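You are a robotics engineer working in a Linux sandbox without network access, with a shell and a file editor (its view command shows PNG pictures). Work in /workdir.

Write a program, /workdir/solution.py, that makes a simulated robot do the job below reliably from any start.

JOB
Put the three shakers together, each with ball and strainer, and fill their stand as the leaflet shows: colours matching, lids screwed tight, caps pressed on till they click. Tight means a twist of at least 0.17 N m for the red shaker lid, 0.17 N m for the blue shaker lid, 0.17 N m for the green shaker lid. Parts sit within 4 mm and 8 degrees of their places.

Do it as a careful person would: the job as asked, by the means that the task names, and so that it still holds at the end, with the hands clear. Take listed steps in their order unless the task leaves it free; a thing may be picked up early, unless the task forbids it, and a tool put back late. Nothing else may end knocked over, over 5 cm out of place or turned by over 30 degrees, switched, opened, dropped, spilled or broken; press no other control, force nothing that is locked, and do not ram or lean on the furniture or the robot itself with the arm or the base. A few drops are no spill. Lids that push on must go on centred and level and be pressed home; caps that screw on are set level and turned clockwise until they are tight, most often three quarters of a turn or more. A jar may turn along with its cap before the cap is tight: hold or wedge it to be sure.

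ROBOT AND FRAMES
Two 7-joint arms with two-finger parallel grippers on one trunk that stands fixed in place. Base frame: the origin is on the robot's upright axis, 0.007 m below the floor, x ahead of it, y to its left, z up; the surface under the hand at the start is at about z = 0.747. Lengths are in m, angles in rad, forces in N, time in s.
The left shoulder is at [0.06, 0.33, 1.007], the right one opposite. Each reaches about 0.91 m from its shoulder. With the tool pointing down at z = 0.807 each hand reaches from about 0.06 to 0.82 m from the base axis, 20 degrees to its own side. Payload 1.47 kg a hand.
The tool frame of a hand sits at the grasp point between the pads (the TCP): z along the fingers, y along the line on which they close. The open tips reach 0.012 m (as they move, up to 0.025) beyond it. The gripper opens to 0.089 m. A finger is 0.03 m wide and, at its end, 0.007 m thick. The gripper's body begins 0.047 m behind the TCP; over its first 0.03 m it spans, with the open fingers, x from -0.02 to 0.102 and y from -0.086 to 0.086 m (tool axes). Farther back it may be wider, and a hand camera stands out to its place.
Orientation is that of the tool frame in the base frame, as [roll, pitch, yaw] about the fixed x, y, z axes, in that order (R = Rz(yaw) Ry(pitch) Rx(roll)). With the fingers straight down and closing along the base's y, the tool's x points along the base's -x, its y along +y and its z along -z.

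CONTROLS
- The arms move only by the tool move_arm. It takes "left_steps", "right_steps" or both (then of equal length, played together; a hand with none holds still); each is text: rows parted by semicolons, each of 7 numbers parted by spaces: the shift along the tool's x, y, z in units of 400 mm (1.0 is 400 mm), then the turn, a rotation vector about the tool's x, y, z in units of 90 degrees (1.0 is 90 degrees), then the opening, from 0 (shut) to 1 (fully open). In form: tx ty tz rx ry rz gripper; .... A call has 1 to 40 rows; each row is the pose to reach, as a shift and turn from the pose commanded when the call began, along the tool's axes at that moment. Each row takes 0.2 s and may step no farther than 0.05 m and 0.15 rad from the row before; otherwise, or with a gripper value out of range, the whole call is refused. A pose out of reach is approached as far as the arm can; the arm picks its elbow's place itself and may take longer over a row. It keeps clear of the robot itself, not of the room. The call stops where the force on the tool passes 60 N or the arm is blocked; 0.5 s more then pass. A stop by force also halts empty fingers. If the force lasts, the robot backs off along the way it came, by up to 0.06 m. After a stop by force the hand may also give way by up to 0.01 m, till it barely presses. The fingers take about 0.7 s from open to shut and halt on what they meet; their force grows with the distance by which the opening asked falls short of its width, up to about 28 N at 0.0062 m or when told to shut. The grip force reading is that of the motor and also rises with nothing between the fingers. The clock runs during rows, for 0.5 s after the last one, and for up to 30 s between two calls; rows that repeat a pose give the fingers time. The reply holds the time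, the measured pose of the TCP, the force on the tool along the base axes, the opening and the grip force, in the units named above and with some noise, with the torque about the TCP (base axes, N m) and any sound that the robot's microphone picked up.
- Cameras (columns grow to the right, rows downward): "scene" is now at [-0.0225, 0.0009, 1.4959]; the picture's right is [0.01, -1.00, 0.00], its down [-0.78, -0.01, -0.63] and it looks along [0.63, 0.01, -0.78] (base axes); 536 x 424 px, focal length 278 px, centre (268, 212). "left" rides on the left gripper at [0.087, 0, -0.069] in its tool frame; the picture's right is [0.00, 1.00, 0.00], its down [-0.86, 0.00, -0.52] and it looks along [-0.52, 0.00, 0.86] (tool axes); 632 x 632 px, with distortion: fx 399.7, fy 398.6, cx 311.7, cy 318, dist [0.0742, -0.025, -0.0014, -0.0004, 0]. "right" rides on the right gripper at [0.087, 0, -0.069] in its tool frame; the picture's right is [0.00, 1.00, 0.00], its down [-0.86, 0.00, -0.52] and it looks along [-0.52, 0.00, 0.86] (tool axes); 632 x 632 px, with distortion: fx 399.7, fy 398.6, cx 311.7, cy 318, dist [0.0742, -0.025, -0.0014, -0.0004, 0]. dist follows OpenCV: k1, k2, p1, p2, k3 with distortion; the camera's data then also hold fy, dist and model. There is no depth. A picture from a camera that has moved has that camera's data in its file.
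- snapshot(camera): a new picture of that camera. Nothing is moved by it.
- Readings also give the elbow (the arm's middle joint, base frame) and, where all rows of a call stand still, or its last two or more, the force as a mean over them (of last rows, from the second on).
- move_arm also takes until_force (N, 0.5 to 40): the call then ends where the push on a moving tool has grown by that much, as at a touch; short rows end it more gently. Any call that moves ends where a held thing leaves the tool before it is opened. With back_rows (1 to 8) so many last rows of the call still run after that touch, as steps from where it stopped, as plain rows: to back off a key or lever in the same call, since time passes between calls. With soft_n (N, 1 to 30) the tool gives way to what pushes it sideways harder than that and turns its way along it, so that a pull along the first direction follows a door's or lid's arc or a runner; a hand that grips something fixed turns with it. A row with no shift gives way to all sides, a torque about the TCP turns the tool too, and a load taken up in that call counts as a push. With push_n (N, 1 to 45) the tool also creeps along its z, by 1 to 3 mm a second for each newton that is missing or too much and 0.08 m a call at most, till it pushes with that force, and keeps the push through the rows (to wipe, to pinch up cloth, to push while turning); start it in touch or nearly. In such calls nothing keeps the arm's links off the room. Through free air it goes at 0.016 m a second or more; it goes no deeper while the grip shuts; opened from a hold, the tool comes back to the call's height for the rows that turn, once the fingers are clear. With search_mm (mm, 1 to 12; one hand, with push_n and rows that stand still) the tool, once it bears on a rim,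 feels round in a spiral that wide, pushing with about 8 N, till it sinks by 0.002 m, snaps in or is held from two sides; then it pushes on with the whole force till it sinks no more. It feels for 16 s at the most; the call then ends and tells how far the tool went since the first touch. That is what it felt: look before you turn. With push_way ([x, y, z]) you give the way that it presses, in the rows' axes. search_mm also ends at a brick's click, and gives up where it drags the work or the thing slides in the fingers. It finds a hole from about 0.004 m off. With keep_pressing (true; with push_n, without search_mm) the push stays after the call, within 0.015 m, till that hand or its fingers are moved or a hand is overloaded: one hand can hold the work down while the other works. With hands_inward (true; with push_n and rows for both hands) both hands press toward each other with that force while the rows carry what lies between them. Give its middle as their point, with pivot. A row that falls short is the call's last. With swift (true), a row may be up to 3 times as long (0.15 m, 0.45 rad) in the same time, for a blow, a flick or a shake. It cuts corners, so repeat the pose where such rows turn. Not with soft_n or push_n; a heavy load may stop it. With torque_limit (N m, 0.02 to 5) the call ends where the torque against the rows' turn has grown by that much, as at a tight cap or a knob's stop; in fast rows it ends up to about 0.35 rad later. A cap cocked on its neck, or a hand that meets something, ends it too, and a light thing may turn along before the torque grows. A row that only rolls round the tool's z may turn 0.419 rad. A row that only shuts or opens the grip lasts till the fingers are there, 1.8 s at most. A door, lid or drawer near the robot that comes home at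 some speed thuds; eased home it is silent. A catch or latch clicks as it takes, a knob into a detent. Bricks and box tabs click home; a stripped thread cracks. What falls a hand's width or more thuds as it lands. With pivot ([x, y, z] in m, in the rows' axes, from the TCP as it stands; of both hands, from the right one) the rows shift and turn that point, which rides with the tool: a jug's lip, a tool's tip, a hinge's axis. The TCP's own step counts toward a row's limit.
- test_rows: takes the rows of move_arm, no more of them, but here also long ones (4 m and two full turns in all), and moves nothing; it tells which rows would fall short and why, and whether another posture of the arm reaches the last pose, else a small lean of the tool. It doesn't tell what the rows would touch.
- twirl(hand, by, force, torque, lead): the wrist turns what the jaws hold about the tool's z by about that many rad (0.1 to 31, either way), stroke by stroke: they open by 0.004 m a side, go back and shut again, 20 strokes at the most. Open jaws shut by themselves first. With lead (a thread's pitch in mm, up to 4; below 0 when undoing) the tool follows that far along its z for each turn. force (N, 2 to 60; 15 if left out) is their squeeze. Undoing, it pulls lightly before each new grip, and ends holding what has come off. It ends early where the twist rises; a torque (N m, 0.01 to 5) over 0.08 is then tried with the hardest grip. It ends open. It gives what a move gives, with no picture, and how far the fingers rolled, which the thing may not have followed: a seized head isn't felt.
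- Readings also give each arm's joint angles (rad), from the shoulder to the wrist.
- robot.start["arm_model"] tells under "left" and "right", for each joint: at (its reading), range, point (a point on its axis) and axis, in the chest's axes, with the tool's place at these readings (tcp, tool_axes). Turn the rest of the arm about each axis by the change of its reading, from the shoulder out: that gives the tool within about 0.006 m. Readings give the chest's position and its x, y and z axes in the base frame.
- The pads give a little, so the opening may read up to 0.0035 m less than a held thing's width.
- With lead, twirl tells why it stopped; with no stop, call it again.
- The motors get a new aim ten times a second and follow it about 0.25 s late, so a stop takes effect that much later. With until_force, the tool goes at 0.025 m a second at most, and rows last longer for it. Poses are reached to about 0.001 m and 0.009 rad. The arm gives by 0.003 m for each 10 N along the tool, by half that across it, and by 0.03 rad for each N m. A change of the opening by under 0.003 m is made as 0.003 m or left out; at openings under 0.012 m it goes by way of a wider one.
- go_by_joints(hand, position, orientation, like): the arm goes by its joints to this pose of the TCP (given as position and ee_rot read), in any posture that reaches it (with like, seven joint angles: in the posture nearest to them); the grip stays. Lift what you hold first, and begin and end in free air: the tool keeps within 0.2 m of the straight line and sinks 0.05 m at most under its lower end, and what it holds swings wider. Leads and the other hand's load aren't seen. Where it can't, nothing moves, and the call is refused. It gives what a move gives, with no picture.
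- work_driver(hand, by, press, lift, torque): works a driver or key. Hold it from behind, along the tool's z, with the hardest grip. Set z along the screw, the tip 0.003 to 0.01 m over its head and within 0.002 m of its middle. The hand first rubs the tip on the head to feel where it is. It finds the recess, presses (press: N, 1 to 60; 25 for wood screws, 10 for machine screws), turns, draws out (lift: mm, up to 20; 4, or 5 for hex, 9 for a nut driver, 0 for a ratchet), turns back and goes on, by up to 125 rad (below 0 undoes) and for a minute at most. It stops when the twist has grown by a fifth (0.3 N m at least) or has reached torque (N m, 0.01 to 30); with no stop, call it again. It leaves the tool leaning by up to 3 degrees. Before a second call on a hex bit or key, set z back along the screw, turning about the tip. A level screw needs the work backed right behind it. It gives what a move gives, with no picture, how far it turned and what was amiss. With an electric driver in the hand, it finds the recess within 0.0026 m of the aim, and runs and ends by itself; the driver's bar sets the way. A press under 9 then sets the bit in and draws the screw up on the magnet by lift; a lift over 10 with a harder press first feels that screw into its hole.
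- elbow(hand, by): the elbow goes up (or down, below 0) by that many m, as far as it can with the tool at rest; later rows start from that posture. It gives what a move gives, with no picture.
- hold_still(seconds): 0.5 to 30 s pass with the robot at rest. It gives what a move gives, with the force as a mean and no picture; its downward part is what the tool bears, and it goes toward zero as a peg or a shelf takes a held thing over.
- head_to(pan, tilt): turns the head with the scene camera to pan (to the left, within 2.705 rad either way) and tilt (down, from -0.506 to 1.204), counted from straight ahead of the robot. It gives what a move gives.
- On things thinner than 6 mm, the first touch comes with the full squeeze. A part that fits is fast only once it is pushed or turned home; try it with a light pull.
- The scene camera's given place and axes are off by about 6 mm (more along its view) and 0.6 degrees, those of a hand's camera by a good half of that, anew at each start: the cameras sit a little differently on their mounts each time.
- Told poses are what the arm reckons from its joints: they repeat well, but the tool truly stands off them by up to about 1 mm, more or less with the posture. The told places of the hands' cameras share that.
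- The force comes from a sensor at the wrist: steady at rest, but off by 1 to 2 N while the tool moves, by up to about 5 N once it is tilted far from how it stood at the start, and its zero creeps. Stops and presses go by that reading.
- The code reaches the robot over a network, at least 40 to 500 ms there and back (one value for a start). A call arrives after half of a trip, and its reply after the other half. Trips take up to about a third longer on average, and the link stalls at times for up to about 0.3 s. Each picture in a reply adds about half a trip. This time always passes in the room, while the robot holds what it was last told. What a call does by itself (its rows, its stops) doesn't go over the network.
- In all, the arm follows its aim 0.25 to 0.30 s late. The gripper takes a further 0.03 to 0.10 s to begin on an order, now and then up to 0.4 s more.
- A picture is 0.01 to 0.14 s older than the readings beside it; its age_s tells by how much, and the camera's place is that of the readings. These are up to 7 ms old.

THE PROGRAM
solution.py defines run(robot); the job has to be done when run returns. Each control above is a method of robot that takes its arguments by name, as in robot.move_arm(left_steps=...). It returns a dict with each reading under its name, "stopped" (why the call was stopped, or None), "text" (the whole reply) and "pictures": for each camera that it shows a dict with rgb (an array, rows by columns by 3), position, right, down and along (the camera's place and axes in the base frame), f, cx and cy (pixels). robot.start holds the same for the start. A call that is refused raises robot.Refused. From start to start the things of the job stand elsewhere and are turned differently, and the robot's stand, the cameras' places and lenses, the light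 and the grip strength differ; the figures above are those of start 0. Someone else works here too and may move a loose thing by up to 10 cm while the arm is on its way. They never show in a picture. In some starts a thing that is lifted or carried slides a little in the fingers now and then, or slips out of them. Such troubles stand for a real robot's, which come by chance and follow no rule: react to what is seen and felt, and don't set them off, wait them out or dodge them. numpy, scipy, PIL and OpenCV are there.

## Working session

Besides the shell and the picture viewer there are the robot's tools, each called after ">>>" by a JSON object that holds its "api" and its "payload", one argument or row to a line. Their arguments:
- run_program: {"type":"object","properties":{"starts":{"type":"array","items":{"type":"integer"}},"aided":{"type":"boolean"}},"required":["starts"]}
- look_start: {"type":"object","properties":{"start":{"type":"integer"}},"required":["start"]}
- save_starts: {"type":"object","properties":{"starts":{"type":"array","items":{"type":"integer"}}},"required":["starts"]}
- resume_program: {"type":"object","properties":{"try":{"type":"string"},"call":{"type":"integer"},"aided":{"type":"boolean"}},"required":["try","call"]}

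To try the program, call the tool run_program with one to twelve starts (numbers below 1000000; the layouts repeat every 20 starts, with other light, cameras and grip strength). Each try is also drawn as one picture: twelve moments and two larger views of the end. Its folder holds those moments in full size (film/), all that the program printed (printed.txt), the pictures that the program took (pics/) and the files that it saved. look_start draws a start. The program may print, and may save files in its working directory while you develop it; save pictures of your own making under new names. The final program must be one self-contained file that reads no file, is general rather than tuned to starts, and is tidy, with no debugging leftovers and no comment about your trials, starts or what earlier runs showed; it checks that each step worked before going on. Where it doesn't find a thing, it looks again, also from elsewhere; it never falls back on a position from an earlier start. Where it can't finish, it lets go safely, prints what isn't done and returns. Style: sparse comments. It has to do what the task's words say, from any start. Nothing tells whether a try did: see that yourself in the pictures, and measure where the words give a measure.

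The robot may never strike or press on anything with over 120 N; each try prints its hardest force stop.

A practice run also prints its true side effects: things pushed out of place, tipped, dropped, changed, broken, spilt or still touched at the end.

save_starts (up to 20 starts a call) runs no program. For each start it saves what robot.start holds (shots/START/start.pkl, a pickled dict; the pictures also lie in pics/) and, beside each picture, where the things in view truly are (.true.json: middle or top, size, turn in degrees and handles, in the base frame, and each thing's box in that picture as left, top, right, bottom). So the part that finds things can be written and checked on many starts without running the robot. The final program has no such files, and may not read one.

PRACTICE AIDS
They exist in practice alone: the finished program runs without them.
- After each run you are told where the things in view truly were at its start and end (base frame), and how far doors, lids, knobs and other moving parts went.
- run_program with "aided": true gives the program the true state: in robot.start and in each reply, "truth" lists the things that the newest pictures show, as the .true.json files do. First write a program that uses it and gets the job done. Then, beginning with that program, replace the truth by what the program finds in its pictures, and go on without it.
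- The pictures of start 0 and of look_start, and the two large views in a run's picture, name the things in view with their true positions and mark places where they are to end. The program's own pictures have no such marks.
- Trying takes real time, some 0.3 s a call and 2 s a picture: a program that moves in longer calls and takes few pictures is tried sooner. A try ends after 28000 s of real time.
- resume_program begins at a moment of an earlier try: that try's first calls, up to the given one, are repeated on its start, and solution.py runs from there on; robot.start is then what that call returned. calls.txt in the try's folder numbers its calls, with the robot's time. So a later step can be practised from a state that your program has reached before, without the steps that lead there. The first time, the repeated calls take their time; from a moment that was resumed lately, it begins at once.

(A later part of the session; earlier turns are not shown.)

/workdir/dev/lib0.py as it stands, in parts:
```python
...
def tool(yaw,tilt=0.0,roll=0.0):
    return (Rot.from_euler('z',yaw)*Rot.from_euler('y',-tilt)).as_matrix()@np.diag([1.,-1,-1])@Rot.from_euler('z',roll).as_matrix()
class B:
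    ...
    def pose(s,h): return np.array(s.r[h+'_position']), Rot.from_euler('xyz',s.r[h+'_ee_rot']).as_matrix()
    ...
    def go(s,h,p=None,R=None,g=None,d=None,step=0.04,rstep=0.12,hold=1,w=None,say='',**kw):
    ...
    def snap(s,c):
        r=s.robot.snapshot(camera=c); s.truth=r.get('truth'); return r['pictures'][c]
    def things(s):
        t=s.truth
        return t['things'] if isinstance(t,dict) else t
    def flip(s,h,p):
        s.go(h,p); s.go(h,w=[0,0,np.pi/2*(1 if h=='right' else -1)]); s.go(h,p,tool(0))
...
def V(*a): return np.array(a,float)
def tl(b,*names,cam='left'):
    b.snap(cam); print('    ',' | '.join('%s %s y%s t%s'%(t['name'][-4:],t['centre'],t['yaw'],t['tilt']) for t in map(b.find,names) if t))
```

>>> {"api": "resume_program", "payload": {
  "try": "006_start0",
  "call": 69,
  "aided": true
}}

```text
start 0: the program ran to its end; ended at 144 s after 31 calls; force stops 0; side effects: sk lid red is still touched; picture: runs/008_start0/film.png
truly, at the start (base frame, m): shaker stand middle [0.689, 0.073, 0.763], turned -86.0 degrees; red shaker cup middle [0.552, 0.211, 0.825], turned -177.0 degrees; whisk ball middle [0.418, 0.064, 0.764], turned -177.0 degrees; strainer middle [0.722, 0.318, 0.758], turned -22.0 degrees; blue shaker cup middle [0.818, 0.325, 0.825], turned -105.0 degrees; whisk ball middle [0.575, 0.378, 0.764], turned -67.0 degrees; strainer middle [0.532, 0.041, 0.758], turned 55.0 degrees; green shaker cup middle [0.473, 0.303, 0.825], turned 118.0 degrees; whisk ball middle [0.582, 0.312, 0.764], turned -44.0 degrees; strainer middle [0.435, -0.085, 0.758], turned 115.0 degrees; whey tub middle [0.444, -0.249, 0.789], turned 81.0 degrees; red shaker lid middle [0.713, -0.326, 0.768], turned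 -92.0 degrees; red spout cap middle [0.614, -0.29, 0.756], turned 102.0 degrees; blue shaker lid middle [0.618, -0.374, 0.768], turned -117.0 degrees; blue spout cap middle [0.593, -0.075, 0.756], turned 61.0 degrees; green shaker lid middle [0.686, -0.223, 0.768], turned -121.0 degrees
truly, at the end (base frame, m): shaker stand middle [0.689, 0.073, 0.763], turned -86.0 degrees; red shaker cup middle [0.68, 0.207, 0.833], turned 176.0 degrees; strainer middle [0.722, 0.318, 0.758], turned -22.0 degrees; blue shaker cup middle [0.818, 0.325, 0.825], turned -105.0 degrees; green shaker cup middle [0.473, 0.303, 0.825], turned 118.0 degrees; whisk ball middle [0.582, 0.312, 0.764], turned -44.0 degrees; strainer middle [0.435, -0.085, 0.758], turned 115.0 degrees; whey tub middle [0.444, -0.249, 0.789], turned 81.0 degrees; red shaker lid middle [0.679, 0.207, 0.921], turned 104.0 degrees; red spout cap middle [0.42, 0.05, 0.756], turned 106.0 degrees; blue shaker lid middle [0.618, -0.374, 0.768], turned -117.0 degrees; blue spout cap middle [0.593, -0.075, 0.756], turned 61.0 degrees; green shaker lid middle [0.686, -0.223, 0.768], turned -121.0 degrees; green spout cap middle [0.575, -0.201, 0.756], turned 104.0 degrees; leaflet middle [0.864, -0.15, 0.88], turned -87.0 degrees
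      lid [0.5, -0.001, 0.768] y-92.0 t0
      lid [0.486, 0.062, 0.768] y-92.0 t0
      lid [0.486, 0.062, 0.768] y-92.0 t0
      lid [0.486, 0.062, 0.768] y-92.0 t0
lid 116.4 l [0.4855, 0.0621, 0.7729] F [-0.2, -0.2, -0.2] T [0.01, -0.03, -0.01] w 0.0595 27.8 
over 124.8 l [0.6789, 0.2078, 0.941] F [-0.2, -0.2, -0.1] T [0.01, -0.03, -0.01] w 0.0595 27.6 
      lid [0.679, 0.208, 0.937] y56.0 t0 |  cup [0.679, 0.208, 0.833] y-173.0 t0
 127.2 l [0.6796, 0.2075, 0.9291] F [0.0, 0.1, 0.5] T [-0.01, 0.01, -0.01] w 0.0595 27.6 ["stopped in row 7 (left hand): the force on the tool changed by as much as was asked; the commanded pose now lies on the row's line, as far along as the tool got"]
      lid [0.679, 0.207, 0.924] y56.0 t0 |  cup [0.679, 0.207, 0.833] y-173.0 t0
turn 129.7 l [0.6797, 0.2073, 0.9284] F [-1.0, 0.2, 7.7] T [0.0, 0.21, 0.0] w 0.0595 28.0 
      lid [0.68, 0.207, 0.924] y12.0 t0 |  cup [0.68, 0.207, 0.833] y179.0 t0
turn 132.1 l [0.6797, 0.2072, 0.9279] F [-1.4, 0.1, 7.9] T [0.06, 0.18, 0.01] w 0.0595 27.7 
      lid [0.68, 0.207, 0.923] y-33.0 t0 |  cup [0.68, 0.207, 0.833] y179.0 t0
turn 134.4 l [0.6796, 0.2076, 0.9273] F [-1.5, 0.1, 6.7] T [0.04, 0.22, 0.0] w 0.0595 27.9 
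      lid [0.68, 0.207, 0.923] y-78.0 t0 |  cup [0.68, 0.207, 0.833] y178.0 t0
turn 136.8 l [0.68, 0.2076, 0.9268] F [-2.0, 0.2, 7.6] T [0.07, 0.22, 0.01] w 0.0595 27.7 
      lid [0.68, 0.207, 0.922] y-123.0 t0 |  cup [0.68, 0.207, 0.833] y178.0 t0
turn 139.3 l [0.6801, 0.2074, 0.9263] F [-1.4, 0.4, 8.2] T [0.02, 0.2, 0.02] w 0.0595 28.3 
      lid [0.68, 0.207, 0.922] y-167.0 t0 |  cup [0.68, 0.207, 0.833] y177.0 t0
turn 141.6 l [0.68, 0.2075, 0.9258] F [-1.6, 0.6, 8.0] T [0.02, 0.31, 0.0] w 0.0595 28.2 
      lid [0.68, 0.207, 0.921] y148.0 t0 |  cup [0.68, 0.207, 0.833] y176.0 t0
turn 144.0 l [0.68, 0.2071, 0.9254] F [0.0, -0.1, 6.5] T [-0.01, 0.13, 0.01] w 0.0595 27.4 
      lid [0.679, 0.207, 0.921] y104.0 t0 |  cup [0.68, 0.207, 0.833] y176.0 t0
```

```bash
cd /workdir; tail -2 runs/008_start0/calls.txt; cat dev/lib0.py - > solution.py <<'E'
def run(robot):
    b=B(robot); T=0.747; L='left'; Rr='right'
    def back():
        b.go(L,g=0.78); b.go(L,w=[0,0,-2.7],rstep=0.3); b.go(L,w=[0,0,-2.7],rstep=0.3); b.go(L,g=0)
    back()
    for i in range(7):
        b.go(L,w=[0,0,0.78],push_n=8,torque_limit=0.3,say='turn'); tl(b,'red shaker lid','red shaker cup')
    back()
    for f in (15,20,25,30,35,40,45):
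        b.go(L,w=[0,0,0.5],push_n=f,rstep=0.05,say='turn%d'%f); tl(b,'red shaker lid','red shaker cup','shaker stand')
E
```

```text
99 144.0 s move_arm
100 144.1 s snapshot
```

>>> {"api": "resume_program", "payload": {
  "try": "008_start0",
  "call": 100,
  "aided": true
}}

```text
start 0: the program ran to its end; ended at 201 s after 36 calls; force stops 0; side effects: sk lid red is still touched; picture: runs/009_start0/film.png
truly, at the start (base frame, m): shaker stand middle [0.689, 0.073, 0.763], turned -86.0 degrees; red shaker cup middle [0.552, 0.211, 0.825], turned -177.0 degrees; whisk ball middle [0.418, 0.064, 0.764], turned -177.0 degrees; strainer middle [0.722, 0.318, 0.758], turned -22.0 degrees; blue shaker cup middle [0.818, 0.325, 0.825], turned -105.0 degrees; whisk ball middle [0.575, 0.378, 0.764], turned -67.0 degrees; strainer middle [0.532, 0.041, 0.758], turned 55.0 degrees; green shaker cup middle [0.473, 0.303, 0.825], turned 118.0 degrees; whisk ball middle [0.582, 0.312, 0.764], turned -44.0 degrees; strainer middle [0.435, -0.085, 0.758], turned 115.0 degrees; whey tub middle [0.444, -0.249, 0.789], turned 81.0 degrees; red shaker lid middle [0.713, -0.326, 0.768], turned -92.0 degrees; red spout cap middle [0.614, -0.29, 0.756], turned 102.0 degrees; blue shaker lid middle [0.618, -0.374, 0.768], turned -117.0 degrees; blue spout cap middle [0.593, -0.075, 0.756], turned 61.0 degrees; green shaker lid middle [0.686, -0.223, 0.768], turned -121.0 degrees
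truly, at the end (base frame, m): shaker stand middle [0.689, 0.073, 0.763], turned -86.0 degrees; red shaker cup middle [0.682, 0.207, 0.833], turned -96.0 degrees; strainer middle [0.722, 0.318, 0.758], turned -22.0 degrees; blue shaker cup middle [0.818, 0.325, 0.825], turned -105.0 degrees; green shaker cup middle [0.473, 0.303, 0.825], turned 118.0 degrees; whisk ball middle [0.582, 0.312, 0.764], turned -44.0 degrees; strainer middle [0.435, -0.085, 0.758], turned 115.0 degrees; whey tub middle [0.444, -0.249, 0.789], turned 81.0 degrees; red shaker lid middle [0.685, 0.206, 0.918], turned -46.0 degrees; red spout cap middle [0.42, 0.05, 0.756], turned 106.0 degrees; blue shaker lid middle [0.618, -0.374, 0.768], turned -117.0 degrees; blue spout cap middle [0.593, -0.075, 0.756], turned 61.0 degrees; green shaker lid middle [0.686, -0.223, 0.768], turned -121.0 degrees; green spout cap middle [0.575, -0.201, 0.756], turned 104.0 degrees; leaflet middle [0.864, -0.15, 0.88], turned -87.0 degrees
7, 0.92] y14.0 t0 |  cup [0.68, 0.207, 0.833] y170.0 t0
turn 160.3 l [0.6796, 0.2078, 0.9185] F [-0.7, 0.3, 7.3] T [0.11, 0.17, 0.01] w 0.0595 27.2 
      lid [0.679, 0.208, 0.92] y-30.0 t1 |  cup [0.68, 0.207, 0.833] y170.0 t1
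turn 162.7 l [0.6799, 0.2079, 0.9181] F [-0.7, 0.2, 7.8] T [0.16, 0.21, 0.0] w 0.0595 27.7 
      lid [0.679, 0.208, 0.919] y-75.0 t1 |  cup [0.68, 0.207, 0.833] y170.0 t1
turn 165.0 l [0.68, 0.2075, 0.9173] F [-0.2, -0.2, 7.2] T [0.03, 0.05, 0.01] w 0.0595 27.5 
      lid [0.68, 0.208, 0.918] y-120.0 t0 |  cup [0.68, 0.208, 0.833] y165.0 t0
turn 167.4 l [0.6797, 0.2073, 0.9173] F [-1.5, 0.3, 8.0] T [0.05, 0.16, 0.06] w 0.0595 27.7 
      lid [0.68, 0.208, 0.918] y-165.0 t0 |  cup [0.68, 0.208, 0.833] y123.0 t0
turn 169.8 l [0.6798, 0.2072, 0.9172] F [-2.6, 0.9, 9.7] T [0.05, 0.27, 0.05] w 0.0595 27.8 
      lid [0.681, 0.207, 0.918] y151.0 t0 |  cup [0.68, 0.207, 0.833] y80.0 t0
 174.5 l [0.6794, 0.2073, 0.9111] F [0.1, 0.1, -0.3] T [-0.04, 0.02, 0.0] w 0.0698 0.0 
turn15 182.2 l [0.6797, 0.2076, 0.9106] F [-3.8, 0.8, 15.2] T [0.08, 0.6, 0.09] w 0.0589 28.0 
      lid [0.68, 0.207, 0.918] y123.0 t0 |  cup [0.68, 0.207, 0.833] y57.0 t0 | tand [0.689, 0.073, 0.763] y-86.0 t0
turn20 185.4 l [0.6803, 0.2077, 0.9107] F [-5.7, 0.8, 20.9] T [0.09, 0.81, 0.12] w 0.0589 27.5 
      lid [0.68, 0.207, 0.918] y94.0 t0 |  cup [0.68, 0.207, 0.833] y34.0 t0 | tand [0.689, 0.073, 0.763] y-86.0 t0
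turn25 188.6 l [0.6805, 0.2075, 0.9106] F [-6.4, 1.2, 24.7] T [0.15, 0.99, 0.1] w 0.0589 27.8 
      lid [0.68, 0.207, 0.918] y66.0 t0 |  cup [0.68, 0.207, 0.833] y10.0 t0 | tand [0.689, 0.073, 0.763] y-86.0 t0
turn30 191.7 l [0.6818, 0.2085, 0.9101] F [-8.6, 2.1, 30.1] T [0.43, 0.76, 0.09] w 0.0589 27.7 
      lid [0.682, 0.208, 0.918] y37.0 t1 |  cup [0.681, 0.208, 0.833] y-13.0 t1 | tand [0.689, 0.073, 0.763] y-86.0 t0
turn35 195.0 l [0.6844, 0.2058, 0.9089] F [-5.3, 1.5, 34.0] T [0.06, 0.27, 0.12] w 0.0589 27.6 
      lid [0.684, 0.205, 0.918] y9.0 t2 |  cup [0.682, 0.207, 0.833] y-40.0 t2 | tand [0.689, 0.073, 0.763] y-86.0 t0
turn40 198.2 l [0.6863, 0.2052, 0.906] F [-5.6, 0.7, 38.8] T [0.02, 0.14, 0.14] w 0.0589 27.9 
      lid [0.686, 0.205, 0.919] y-18.0 t3 |  cup [0.682, 0.207, 0.833] y-68.0 t3 | tand [0.689, 0.073, 0.763] y-86.0 t0
turn45 201.3 l [0.686, 0.2039, 0.8925] F [-9.1, 0.6, 44.6] T [-0.11, 0.46, 0.14] w 0.0608 26.6 
      lid [0.685, 0.206, 0.918] y-46.0 t2 |  cup [0.682, 0.207, 0.833] y-95.0 t2 | tand [0.689, 0.073, 0.763] y-86.0 t0
```

```bash
cd /workdir; sed -n '116,122p' runs/009_start0/calls.txt | tr '\n' ';'; cat dev/lib0.py - > solution.py <<'E'
def run(robot):
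    b=B(robot); T=0.747; L='left'; Rr='right'; Z=V(0,0,1)
    H=V(0.6796,0.2077,0); W=V(0.52,0.03,0)
    b.go(L,d=[0,0,0.006]); b.go(L,g=0.85); b.go(L,H+Z*0.926); b.go(L,H+Z*0.926,tool(-1.0)); b.go(L,H+Z*0.926,tool(0)); b.go(L,g=0)
    b.go(L,d=[0,0,0.05],hold=3,say='lift'); b.go(L,W+Z*0.976); b.go(L,W+Z*0.925); b.go(L,d=[0,0,-0.02],until_force=4,step=0.003); b.go(L,g=1); b.go(L,d=[0,0,0.1])
    c=V(0.473,0.303,0); H=V(0.692,0.028,0); R=tool(-0.4,0.3)
    b.go(L,c+Z*1.0,R); b.go(L,c+Z*(T+0.14),R); b.go(L,g=0); b.go(L,d=[0,0,0.05]); b.go(L,V(0.68,0.25,T+0.19),R); b.go(L,H+Z*(T+0.19),R); b.go(L,H+Z*(T+0.15),R);b.go(L,g=1); b.go(L,d=[0,0,0.1])
    b.go(L,[0.5,0.25,1.05],tool(0)); b.go(L,[0.5,0.25,1.05],tool(-1.57,0.3)); R=tool(-1.57,1.57); b.go(L,[0.52,0.15,1.0],R); b.go(L,[0.52,0.13,T+0.08],R); b.snap(L)
    print(b.r['left_joint angles'],b.r['left_elbow'])
    b.go(L,W+Z*(T+0.08)+V(0,0.003,0),R); b.snap(L); b.go(L,g=0,say='hold')
    b.go(Rr,W+Z*1.05,tool(1.0),g=0.9); b.go(Rr,W+Z*1.0,tool(2.2)); b.snap(Rr); b.go(Rr,W+Z*(T+0.17),tool(2.2)); b.go(Rr,g=0,say='grip'); b.snap('scene')
    for i in range(8):
        b.go(Rr,w=[0,0,0.25],rstep=0.05,hold=3,say='turn'); print(b.r['left_torque'],end=''); tl(b,'red shaker lid','red shaker cup')
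E
```

```text
116 167.6 s snapshot;117 169.8 s move_arm;118 169.9 s snapshot;119 171.7 s move_arm;120 174.5 s move_arm;121 177.3 s move_arm;122 179.1 s move_arm;
```

>>> {"api": "resume_program", "payload": {
  "try": "009_start0",
  "call": 118,
  "aided": true
}}

```text
start 0: the program ran to its end; ended at 252 s after 51 calls; force stops 0; side effects: sk cup red is still touched; sk lid red is still touched; picture: runs/010_start0/film.png
truly, at the start (base frame, m): shaker stand middle [0.689, 0.073, 0.763], turned -86.0 degrees; red shaker cup middle [0.552, 0.211, 0.825], turned -177.0 degrees; whisk ball middle [0.418, 0.064, 0.764], turned -177.0 degrees; strainer middle [0.722, 0.318, 0.758], turned -22.0 degrees; blue shaker cup middle [0.818, 0.325, 0.825], turned -105.0 degrees; whisk ball middle [0.575, 0.378, 0.764], turned -67.0 degrees; strainer middle [0.532, 0.041, 0.758], turned 55.0 degrees; green shaker cup middle [0.473, 0.303, 0.825], turned 118.0 degrees; whisk ball middle [0.582, 0.312, 0.764], turned -44.0 degrees; strainer middle [0.435, -0.085, 0.758], turned 115.0 degrees; whey tub middle [0.444, -0.249, 0.789], turned 81.0 degrees; red shaker lid middle [0.713, -0.326, 0.768], turned -92.0 degrees; red spout cap middle [0.614, -0.29, 0.756], turned 102.0 degrees; blue shaker lid middle [0.618, -0.374, 0.768], turned -117.0 degrees; blue spout cap middle [0.593, -0.075, 0.756], turned 61.0 degrees; green shaker lid middle [0.686, -0.223, 0.768], turned -121.0 degrees
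truly, at the end (base frame, m): shaker stand middle [0.689, 0.073, 0.763], turned -86.0 degrees; red shaker cup middle [0.52, 0.043, 0.827], turned 19.0 degrees; strainer middle [0.722, 0.318, 0.758], turned -22.0 degrees; blue shaker cup middle [0.818, 0.325, 0.825], turned -105.0 degrees; strainer middle [0.435, -0.085, 0.758], turned 115.0 degrees; whey tub middle [0.444, -0.249, 0.789], turned 81.0 degrees; red shaker lid middle [0.519, 0.039, 0.912], turned 68.0 degrees; red spout cap middle [0.42, 0.05, 0.756], turned 106.0 degrees; blue shaker lid middle [0.618, -0.374, 0.768], turned -117.0 degrees; blue spout cap middle [0.593, -0.075, 0.756], turned 61.0 degrees; green shaker lid middle [0.686, -0.223, 0.768], turned -121.0 degrees; green spout cap middle [0.575, -0.201, 0.756], turned 104.0 degrees; leaflet middle [0.864, -0.15, 0.88], turned -87.0 degrees
 171.0 l [0.679, 0.2073, 0.9173] F [0.2, 0.2, 0.5] T [-0.03, -0.01, 0.0] w 0.0595 27.4 
lift 183.7 l [0.6793, 0.2079, 0.9751] F [-0.2, -0.1, -0.7] T [-0.01, -0.04, -0.01] w 0.0592 27.6 
 188.6 l [0.5208, 0.03, 0.9178] F [-0.2, 0.1, 0.4] T [-0.04, 0.0, 0.0] w 0.0592 27.2 ["stopped in row 5 (left hand): the force on the tool changed by as much as was asked; the commanded pose now lies on the row's line, as far along as the tool got"]
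[0.293, 0.81, -0.445, 2.019, 1.663, 1.878, -2.772] [0.3011, 0.2809, 1.1749]
hold 221.5 l [0.5206, 0.0331, 0.8276] F [0.1, -0.2, -0.2] T [-0.08, 0.01, -0.04] w 0.0471 28.2 
grip 230.9 r [0.5203, 0.0299, 0.9173] F [-0.7, -0.2, -0.3] T [-0.03, -0.05, -0.03] w 0.0595 27.3 
turn 233.5 r [0.5201, 0.0298, 0.9172] F [-1.2, -0.5, -0.3] T [-0.15, -0.06, 0.19] w 0.0595 27.2 
[-0.02, -0.04, -0.2]      lid [0.52, 0.03, 0.91] y137.0 t0 |  cup [0.52, 0.03, 0.825] y79.0 t0
turn 236.1 r [0.5197, 0.0293, 0.9173] F [-0.1, -2.1, 0.0] T [0.04, 0.1, 1.24] w 0.0595 27.6 
[-0.23, -0.05, -1.25]      lid [0.52, 0.031, 0.91] y127.0 t0 |  cup [0.52, 0.03, 0.825] y77.0 t0
turn 238.7 r [0.5198, 0.0311, 0.9178] F [-1.6, 2.2, -0.6] T [0.1, 0.02, 1.7] w 0.0592 27.6 
[0.04, 0.04, -1.74]      lid [0.52, 0.027, 0.911] y124.0 t1 |  cup [0.519, 0.028, 0.825] y75.0 t1
turn 241.2 r [0.5202, 0.0291, 0.9177] F [-2.0, -3.8, 0.4] T [0.29, -0.05, 1.02] w 0.0589 25.7 
[-0.7, 0.21, -1.07]      lid [0.521, 0.03, 0.911] y125.0 t1 |  cup [0.52, 0.031, 0.825] y76.0 t1
turn 243.8 r [0.5191, 0.0317, 0.9177] F [-0.1, 3.2, -0.3] T [0.23, 0.12, 0.97] w 0.0589 25.4 
[0.01, -0.1, -1.02]      lid [0.52, 0.033, 0.911] y111.0 t1 |  cup [0.52, 0.035, 0.825] y62.0 t1
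turn 246.4 r [0.5188, 0.0335, 0.9178] F [-0.7, 6.1, 0.0] T [0.48, 0.17, 1.19] w 0.0589 25.9 
[-0.01, -0.14, -1.24]      lid [0.52, 0.035, 0.911] y98.0 t2 |  cup [0.52, 0.037, 0.825] y48.0 t2
turn 249.0 r [0.5185, 0.0361, 0.9182] F [-0.9, 8.9, -0.3] T [0.77, 0.2, 0.92] w 0.0589 26.0 
[0.04, -0.19, -0.96]      lid [0.52, 0.037, 0.911] y83.0 t2 |  cup [0.52, 0.041, 0.826] y33.0 t2
turn 251.6 r [0.5177, 0.0386, 0.9188] F [-1.7, 13.1, 0.0] T [0.8, 0.22, 0.74] w 0.0589 26.0 
[0.32, -0.09, -0.8]      lid [0.519, 0.039, 0.912] y68.0 t3 |  cup [0.52, 0.043, 0.827] y19.0 t3
```

```bash
cd /workdir; grep -n "236.1" runs/010_start0/calls.txt; cat dev/lib0.py - > solution.py <<'E'
def run(robot):
    b=B(robot); T=0.747; L='left'; Rr='right'; Z=V(0,0,1)
    H=V(0.6796,0.2077,0); W=V(0.52,0.03,0)
    b.go(Rr,g=0.9); b.go(Rr,d=[0,0,0.1]); b.go(Rr,[0.45,-0.3,1.05],tool(0)); b.go(L,g=1); b.go(L,d=[0,0.08,0]); b.go(L,d=[0,0,0.2])
    b.go(L,W+Z*1.03,tool(-1,0.5)); R=tool(-0.2,0.6); b.go(L,W+Z*1.0,R); b.go(L,W+Z*(T+0.158)-R[:,2]*0.008,R); b.go(L,g=0,say='lid')
    b.go(L,d=[0,0,0.05]); b.go(L,H+Z*(T+0.2)-R[:,2]*0.008,R); tl(b,'red shaker lid','red shaker cup'); b.go(L,d=[0,0,-0.04],until_force=4,step=0.004); b.go(L,g=0.9); b.go(L,d=[0,0,0.1]); tl(b,'red shaker lid','red shaker cup')
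    c=V(0.42,0.05,0)
    b.go(L,c+Z*1.0,R,g=0.5); b.go(L,c+Z*(T+0.013)-R[:,2]*0.022,R); b.snap(L); b.go(L,g=0,say='cap'); b.snap(L); b.go(L,c+Z*1.0,R); b.go(L,H+Z*0.98,R)
    b.go(L,H+Z*(0.939+0.018)-R[:,2]*0.022,R); tl(b,'red shaker lid','red spout cap')
    b.go(L,d=[0,0,-0.03],until_force=3,step=0.003); tl(b,'red shaker lid','red spout cap')
    for f in (5,8,11,14,18,22,26):
        b.go(L,push_n=f,push_way=list(R.T@V(0,0,-1)),hold=5,say='p%d'%f); tl(b,'red shaker lid','red spout cap')
    b.go(L,d=[0,0,0.004],say='up'); b.go(L,g=0.5); b.go(L,d=[0,0,0.06]); tl(b,'red shaker lid','red spout cap'); b.go(L,[0.5,0.35,1.05],tool(0,0.3))
    H=V(0.6984,-0.0617,0); R=tool(0.4,0.2)
    b.go(Rr,H+Z*0.9,R,g=0); b.go(Rr,H+Z*(T+0.018)-R[:,2]*0.024,R)
    for i in range(4):
        b.go(Rr,d=[0.0015,-0.02,0],step=0.005,until_force=15,say='pull'); tl(b,'shaker stand',cam='right')
    b.go(Rr,d=[0,0.005,0]); b.go(Rr,d=[-0.01,0,0.1])
E
```

```text
156:156 236.1 s move_arm
```

>>> {"api": "resume_program", "payload": {
  "try": "010_start0",
  "call": 156,
  "aided": true
}}

```text
start 0: the program ran to its end; ended at 314 s after 59 calls; force stops 0; side effects: none; picture: runs/011_start0/film.png
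truly, at the start (base frame, m): shaker stand middle [0.689, 0.073, 0.763], turned -86.0 degrees; red shaker cup middle [0.552, 0.211, 0.825], turned -177.0 degrees; whisk ball middle [0.418, 0.064, 0.764], turned -177.0 degrees; strainer middle [0.722, 0.318, 0.758], turned -22.0 degrees; blue shaker cup middle [0.818, 0.325, 0.825], turned -105.0 degrees; whisk ball middle [0.575, 0.378, 0.764], turned -67.0 degrees; strainer middle [0.532, 0.041, 0.758], turned 55.0 degrees; green shaker cup middle [0.473, 0.303, 0.825], turned 118.0 degrees; whisk ball middle [0.582, 0.312, 0.764], turned -44.0 degrees; strainer middle [0.435, -0.085, 0.758], turned 115.0 degrees; whey tub middle [0.444, -0.249, 0.789], turned 81.0 degrees; red shaker lid middle [0.713, -0.326, 0.768], turned -92.0 degrees; red spout cap middle [0.614, -0.29, 0.756], turned 102.0 degrees; blue shaker lid middle [0.618, -0.374, 0.768], turned -117.0 degrees; blue spout cap middle [0.593, -0.075, 0.756], turned 61.0 degrees; green shaker lid middle [0.686, -0.223, 0.768], turned -121.0 degrees
truly, at the end (base frame, m): shaker stand middle [0.693, 0.004, 0.763], turned -85.0 degrees; red shaker cup middle [0.683, 0.139, 0.833], turned 80.0 degrees; strainer middle [0.722, 0.318, 0.758], turned -22.0 degrees; blue shaker cup middle [0.818, 0.325, 0.825], turned -105.0 degrees; whisk ball middle [0.575, 0.378, 0.764], turned -67.0 degrees; green shaker cup middle [0.697, -0.04, 0.833], turned 119.0 degrees; whisk ball middle [0.582, 0.312, 0.764], turned -44.0 degrees; strainer middle [0.435, -0.085, 0.758], turned 115.0 degrees; whey tub middle [0.444, -0.249, 0.789], turned 81.0 degrees; red shaker lid middle [0.683, 0.139, 0.918], turned 130.0 degrees; red spout cap middle [0.683, 0.139, 0.934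], turned 107.0 degrees; blue shaker lid middle [0.618, -0.374, 0.768], turned -117.0 degrees; blue spout cap middle [0.593, -0.075, 0.756], turned 61.0 degrees; green shaker lid middle [0.686, -0.223, 0.768], turned -121.0 degrees; green spout cap middle [0.575, -0.201, 0.756], turned 104.0 degrees; leaflet middle [0.864, -0.15, 0.88], turned -87.0 degrees
.7773] F [0.0, -0.2, 0.0] T [0.0, -0.04, 0.01] w 0.0267 27.8 
      lid [0.68, 0.208, 0.918] y129.0 t0 |  cap [0.678, 0.208, 0.954] y106.0 t0
 278.8 l [0.6675, 0.2098, 0.9567] F [0.2, -0.4, 0.6] T [0.0, -0.06, 0.02] w 0.0267 27.9 ["stopped in row 10 (left hand): the force on the tool changed by as much as was asked; the commanded pose now lies on the row's line, as far along as the tool got"]
      lid [0.68, 0.207, 0.918] y129.0 t0 |  cap [0.679, 0.207, 0.936] y106.0 t0
p5 280.8 l [0.6682, 0.2096, 0.9553] F [-0.3, 0.2, 4.8] T [-0.02, -0.05, -0.01] w 0.0267 28.2 ['heard: snap']
      lid [0.68, 0.207, 0.918] y129.0 t0 |  cap [0.68, 0.207, 0.934] y106.0 t0
p8 282.7 l [0.668, 0.2094, 0.9552] F [-0.4, 0.2, 7.8] T [-0.01, 0.0, 0.0] w 0.0267 27.8 
      lid [0.68, 0.207, 0.918] y129.0 t0 |  cap [0.68, 0.207, 0.934] y106.0 t0
p11 284.7 l [0.6691, 0.2092, 0.9551] F [-1.7, 0.5, 10.7] T [-0.02, -0.01, 0.02] w 0.0267 28.0 
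      lid [0.681, 0.207, 0.918] y129.0 t0 |  cap [0.681, 0.207, 0.934] y106.0 t0
p14 286.7 l [0.6692, 0.2094, 0.955] F [-1.7, 0.2, 13.6] T [-0.06, -0.02, 0.01] w 0.0267 27.8 
      lid [0.681, 0.207, 0.918] y129.0 t0 |  cap [0.681, 0.207, 0.934] y106.0 t0
p18 288.7 l [0.6698, 0.2091, 0.9548] F [-2.4, 0.2, 17.6] T [-0.07, -0.08, 0.01] w 0.0267 28.0 
      lid [0.682, 0.207, 0.918] y129.0 t1 |  cap [0.682, 0.207, 0.934] y106.0 t0
p22 290.6 l [0.671, 0.209, 0.9551] F [-3.0, 0.6, 22.2] T [-0.1, -0.13, 0.02] w 0.0267 28.0 
      lid [0.683, 0.207, 0.918] y129.0 t1 |  cap [0.683, 0.206, 0.934] y106.0 t1
p26 292.6 l [0.6717, 0.2086, 0.9546] F [-3.4, 0.7, 26.0] T [-0.11, -0.22, 0.02] w 0.0267 27.8 
      lid [0.684, 0.206, 0.918] y129.0 t1 |  cap [0.684, 0.206, 0.934] y106.0 t1
up 293.8 l [0.6713, 0.2086, 0.9547] F [-2.1, 0.2, 21.7] T [-0.11, -0.28, 0.02] w 0.0267 28.4 
 296.9 l [0.6698, 0.2097, 0.9933] F [-0.1, -0.2, -0.4] T [-0.01, -0.05, 0.0] w 0.045 0.0 
      lid [0.68, 0.207, 0.918] y129.0 t0 |  cap [0.68, 0.207, 0.934] y106.0 t0
pull 305.3 r [0.6956, -0.0836, 0.7892] F [-0.4, 2.1, 0.7] T [0.0, -0.04, -0.01] w 0.0 21.6 
     tand [0.689, 0.064, 0.763] y-86.0 t0
pull 307.3 r [0.6969, -0.1044, 0.7892] F [-0.9, 0.8, 0.2] T [0.02, -0.08, 0.0] w 0.0 22.3 
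     tand [0.69, 0.043, 0.763] y-86.0 t0
pull 309.3 r [0.6985, -0.1236, 0.7892] F [0.3, 1.3, 0.9] T [0.05, -0.01, 0.01] w 0.0 22.0 
     tand [0.692, 0.024, 0.763] y-85.0 t0
pull 311.2 r [0.7, -0.1435, 0.7894] F [-0.1, 1.4, 0.7] T [0.03, -0.01, 0.0] w 0.0 22.0 
     tand [0.693, 0.004, 0.763] y-85.0 t0
```

```bash
cd /workdir; cp -r runs/011_start0/pics data/geo3; cp -r runs/010_start0/pics data/geo4; cp -r runs/008_start0/pics data/geo5
cat dev/lib0.py - > solution.py <<'E'
VIEWS=[(0.52,0.44,1.15,0.2,0.4),(0.76,0.32,1.15,0,0.7),(0.66,0.06,1.15,-0.4,0.55),(0.46,0.1,1.13,-1.9,0.3),(0.58,0.14,1.07,-0.3,0.0),(0.58,0.24,1.1,1.2,0.25),(0.45,0.25,1.08,-0.2,0.8)]
def run(robot):
    b=B(robot); log={}
    for h,s in(('left',1),('right',-1)):
        b.go(h,[*b.pose(h)[0][:2],1.1]); b.flip(h,[0.3,0.5*s,1.1])
    b.snap('scene'); log['scene']=b.things()
    for h,s in(('left',1),('right',-1)):
        for i,(x,y,z,yaw,t) in enumerate(VIEWS):
            R=tool(yaw*s,t); p=V(x,y*s,z)-R@V(0.087,0,-0.069)
            b.go(h,p,R,hold=2); b.snap(h); log[h+str(i)]=dict(things=b.things(),r={k:v for k,v in b.r.items() if k.startswith(h)})
        if h=='right':
            e=[]
            for k in range(4): e.append(np.round((b.pose(h)[0]-p)*1000,1).tolist()); b.go(h,p,R)
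            log['err']=e
        b.go(h,[0.3,0.5*s,1.1],tool(0))
    json.dump(log,open('log.json','w'))
E
```

```text
(no output)
```

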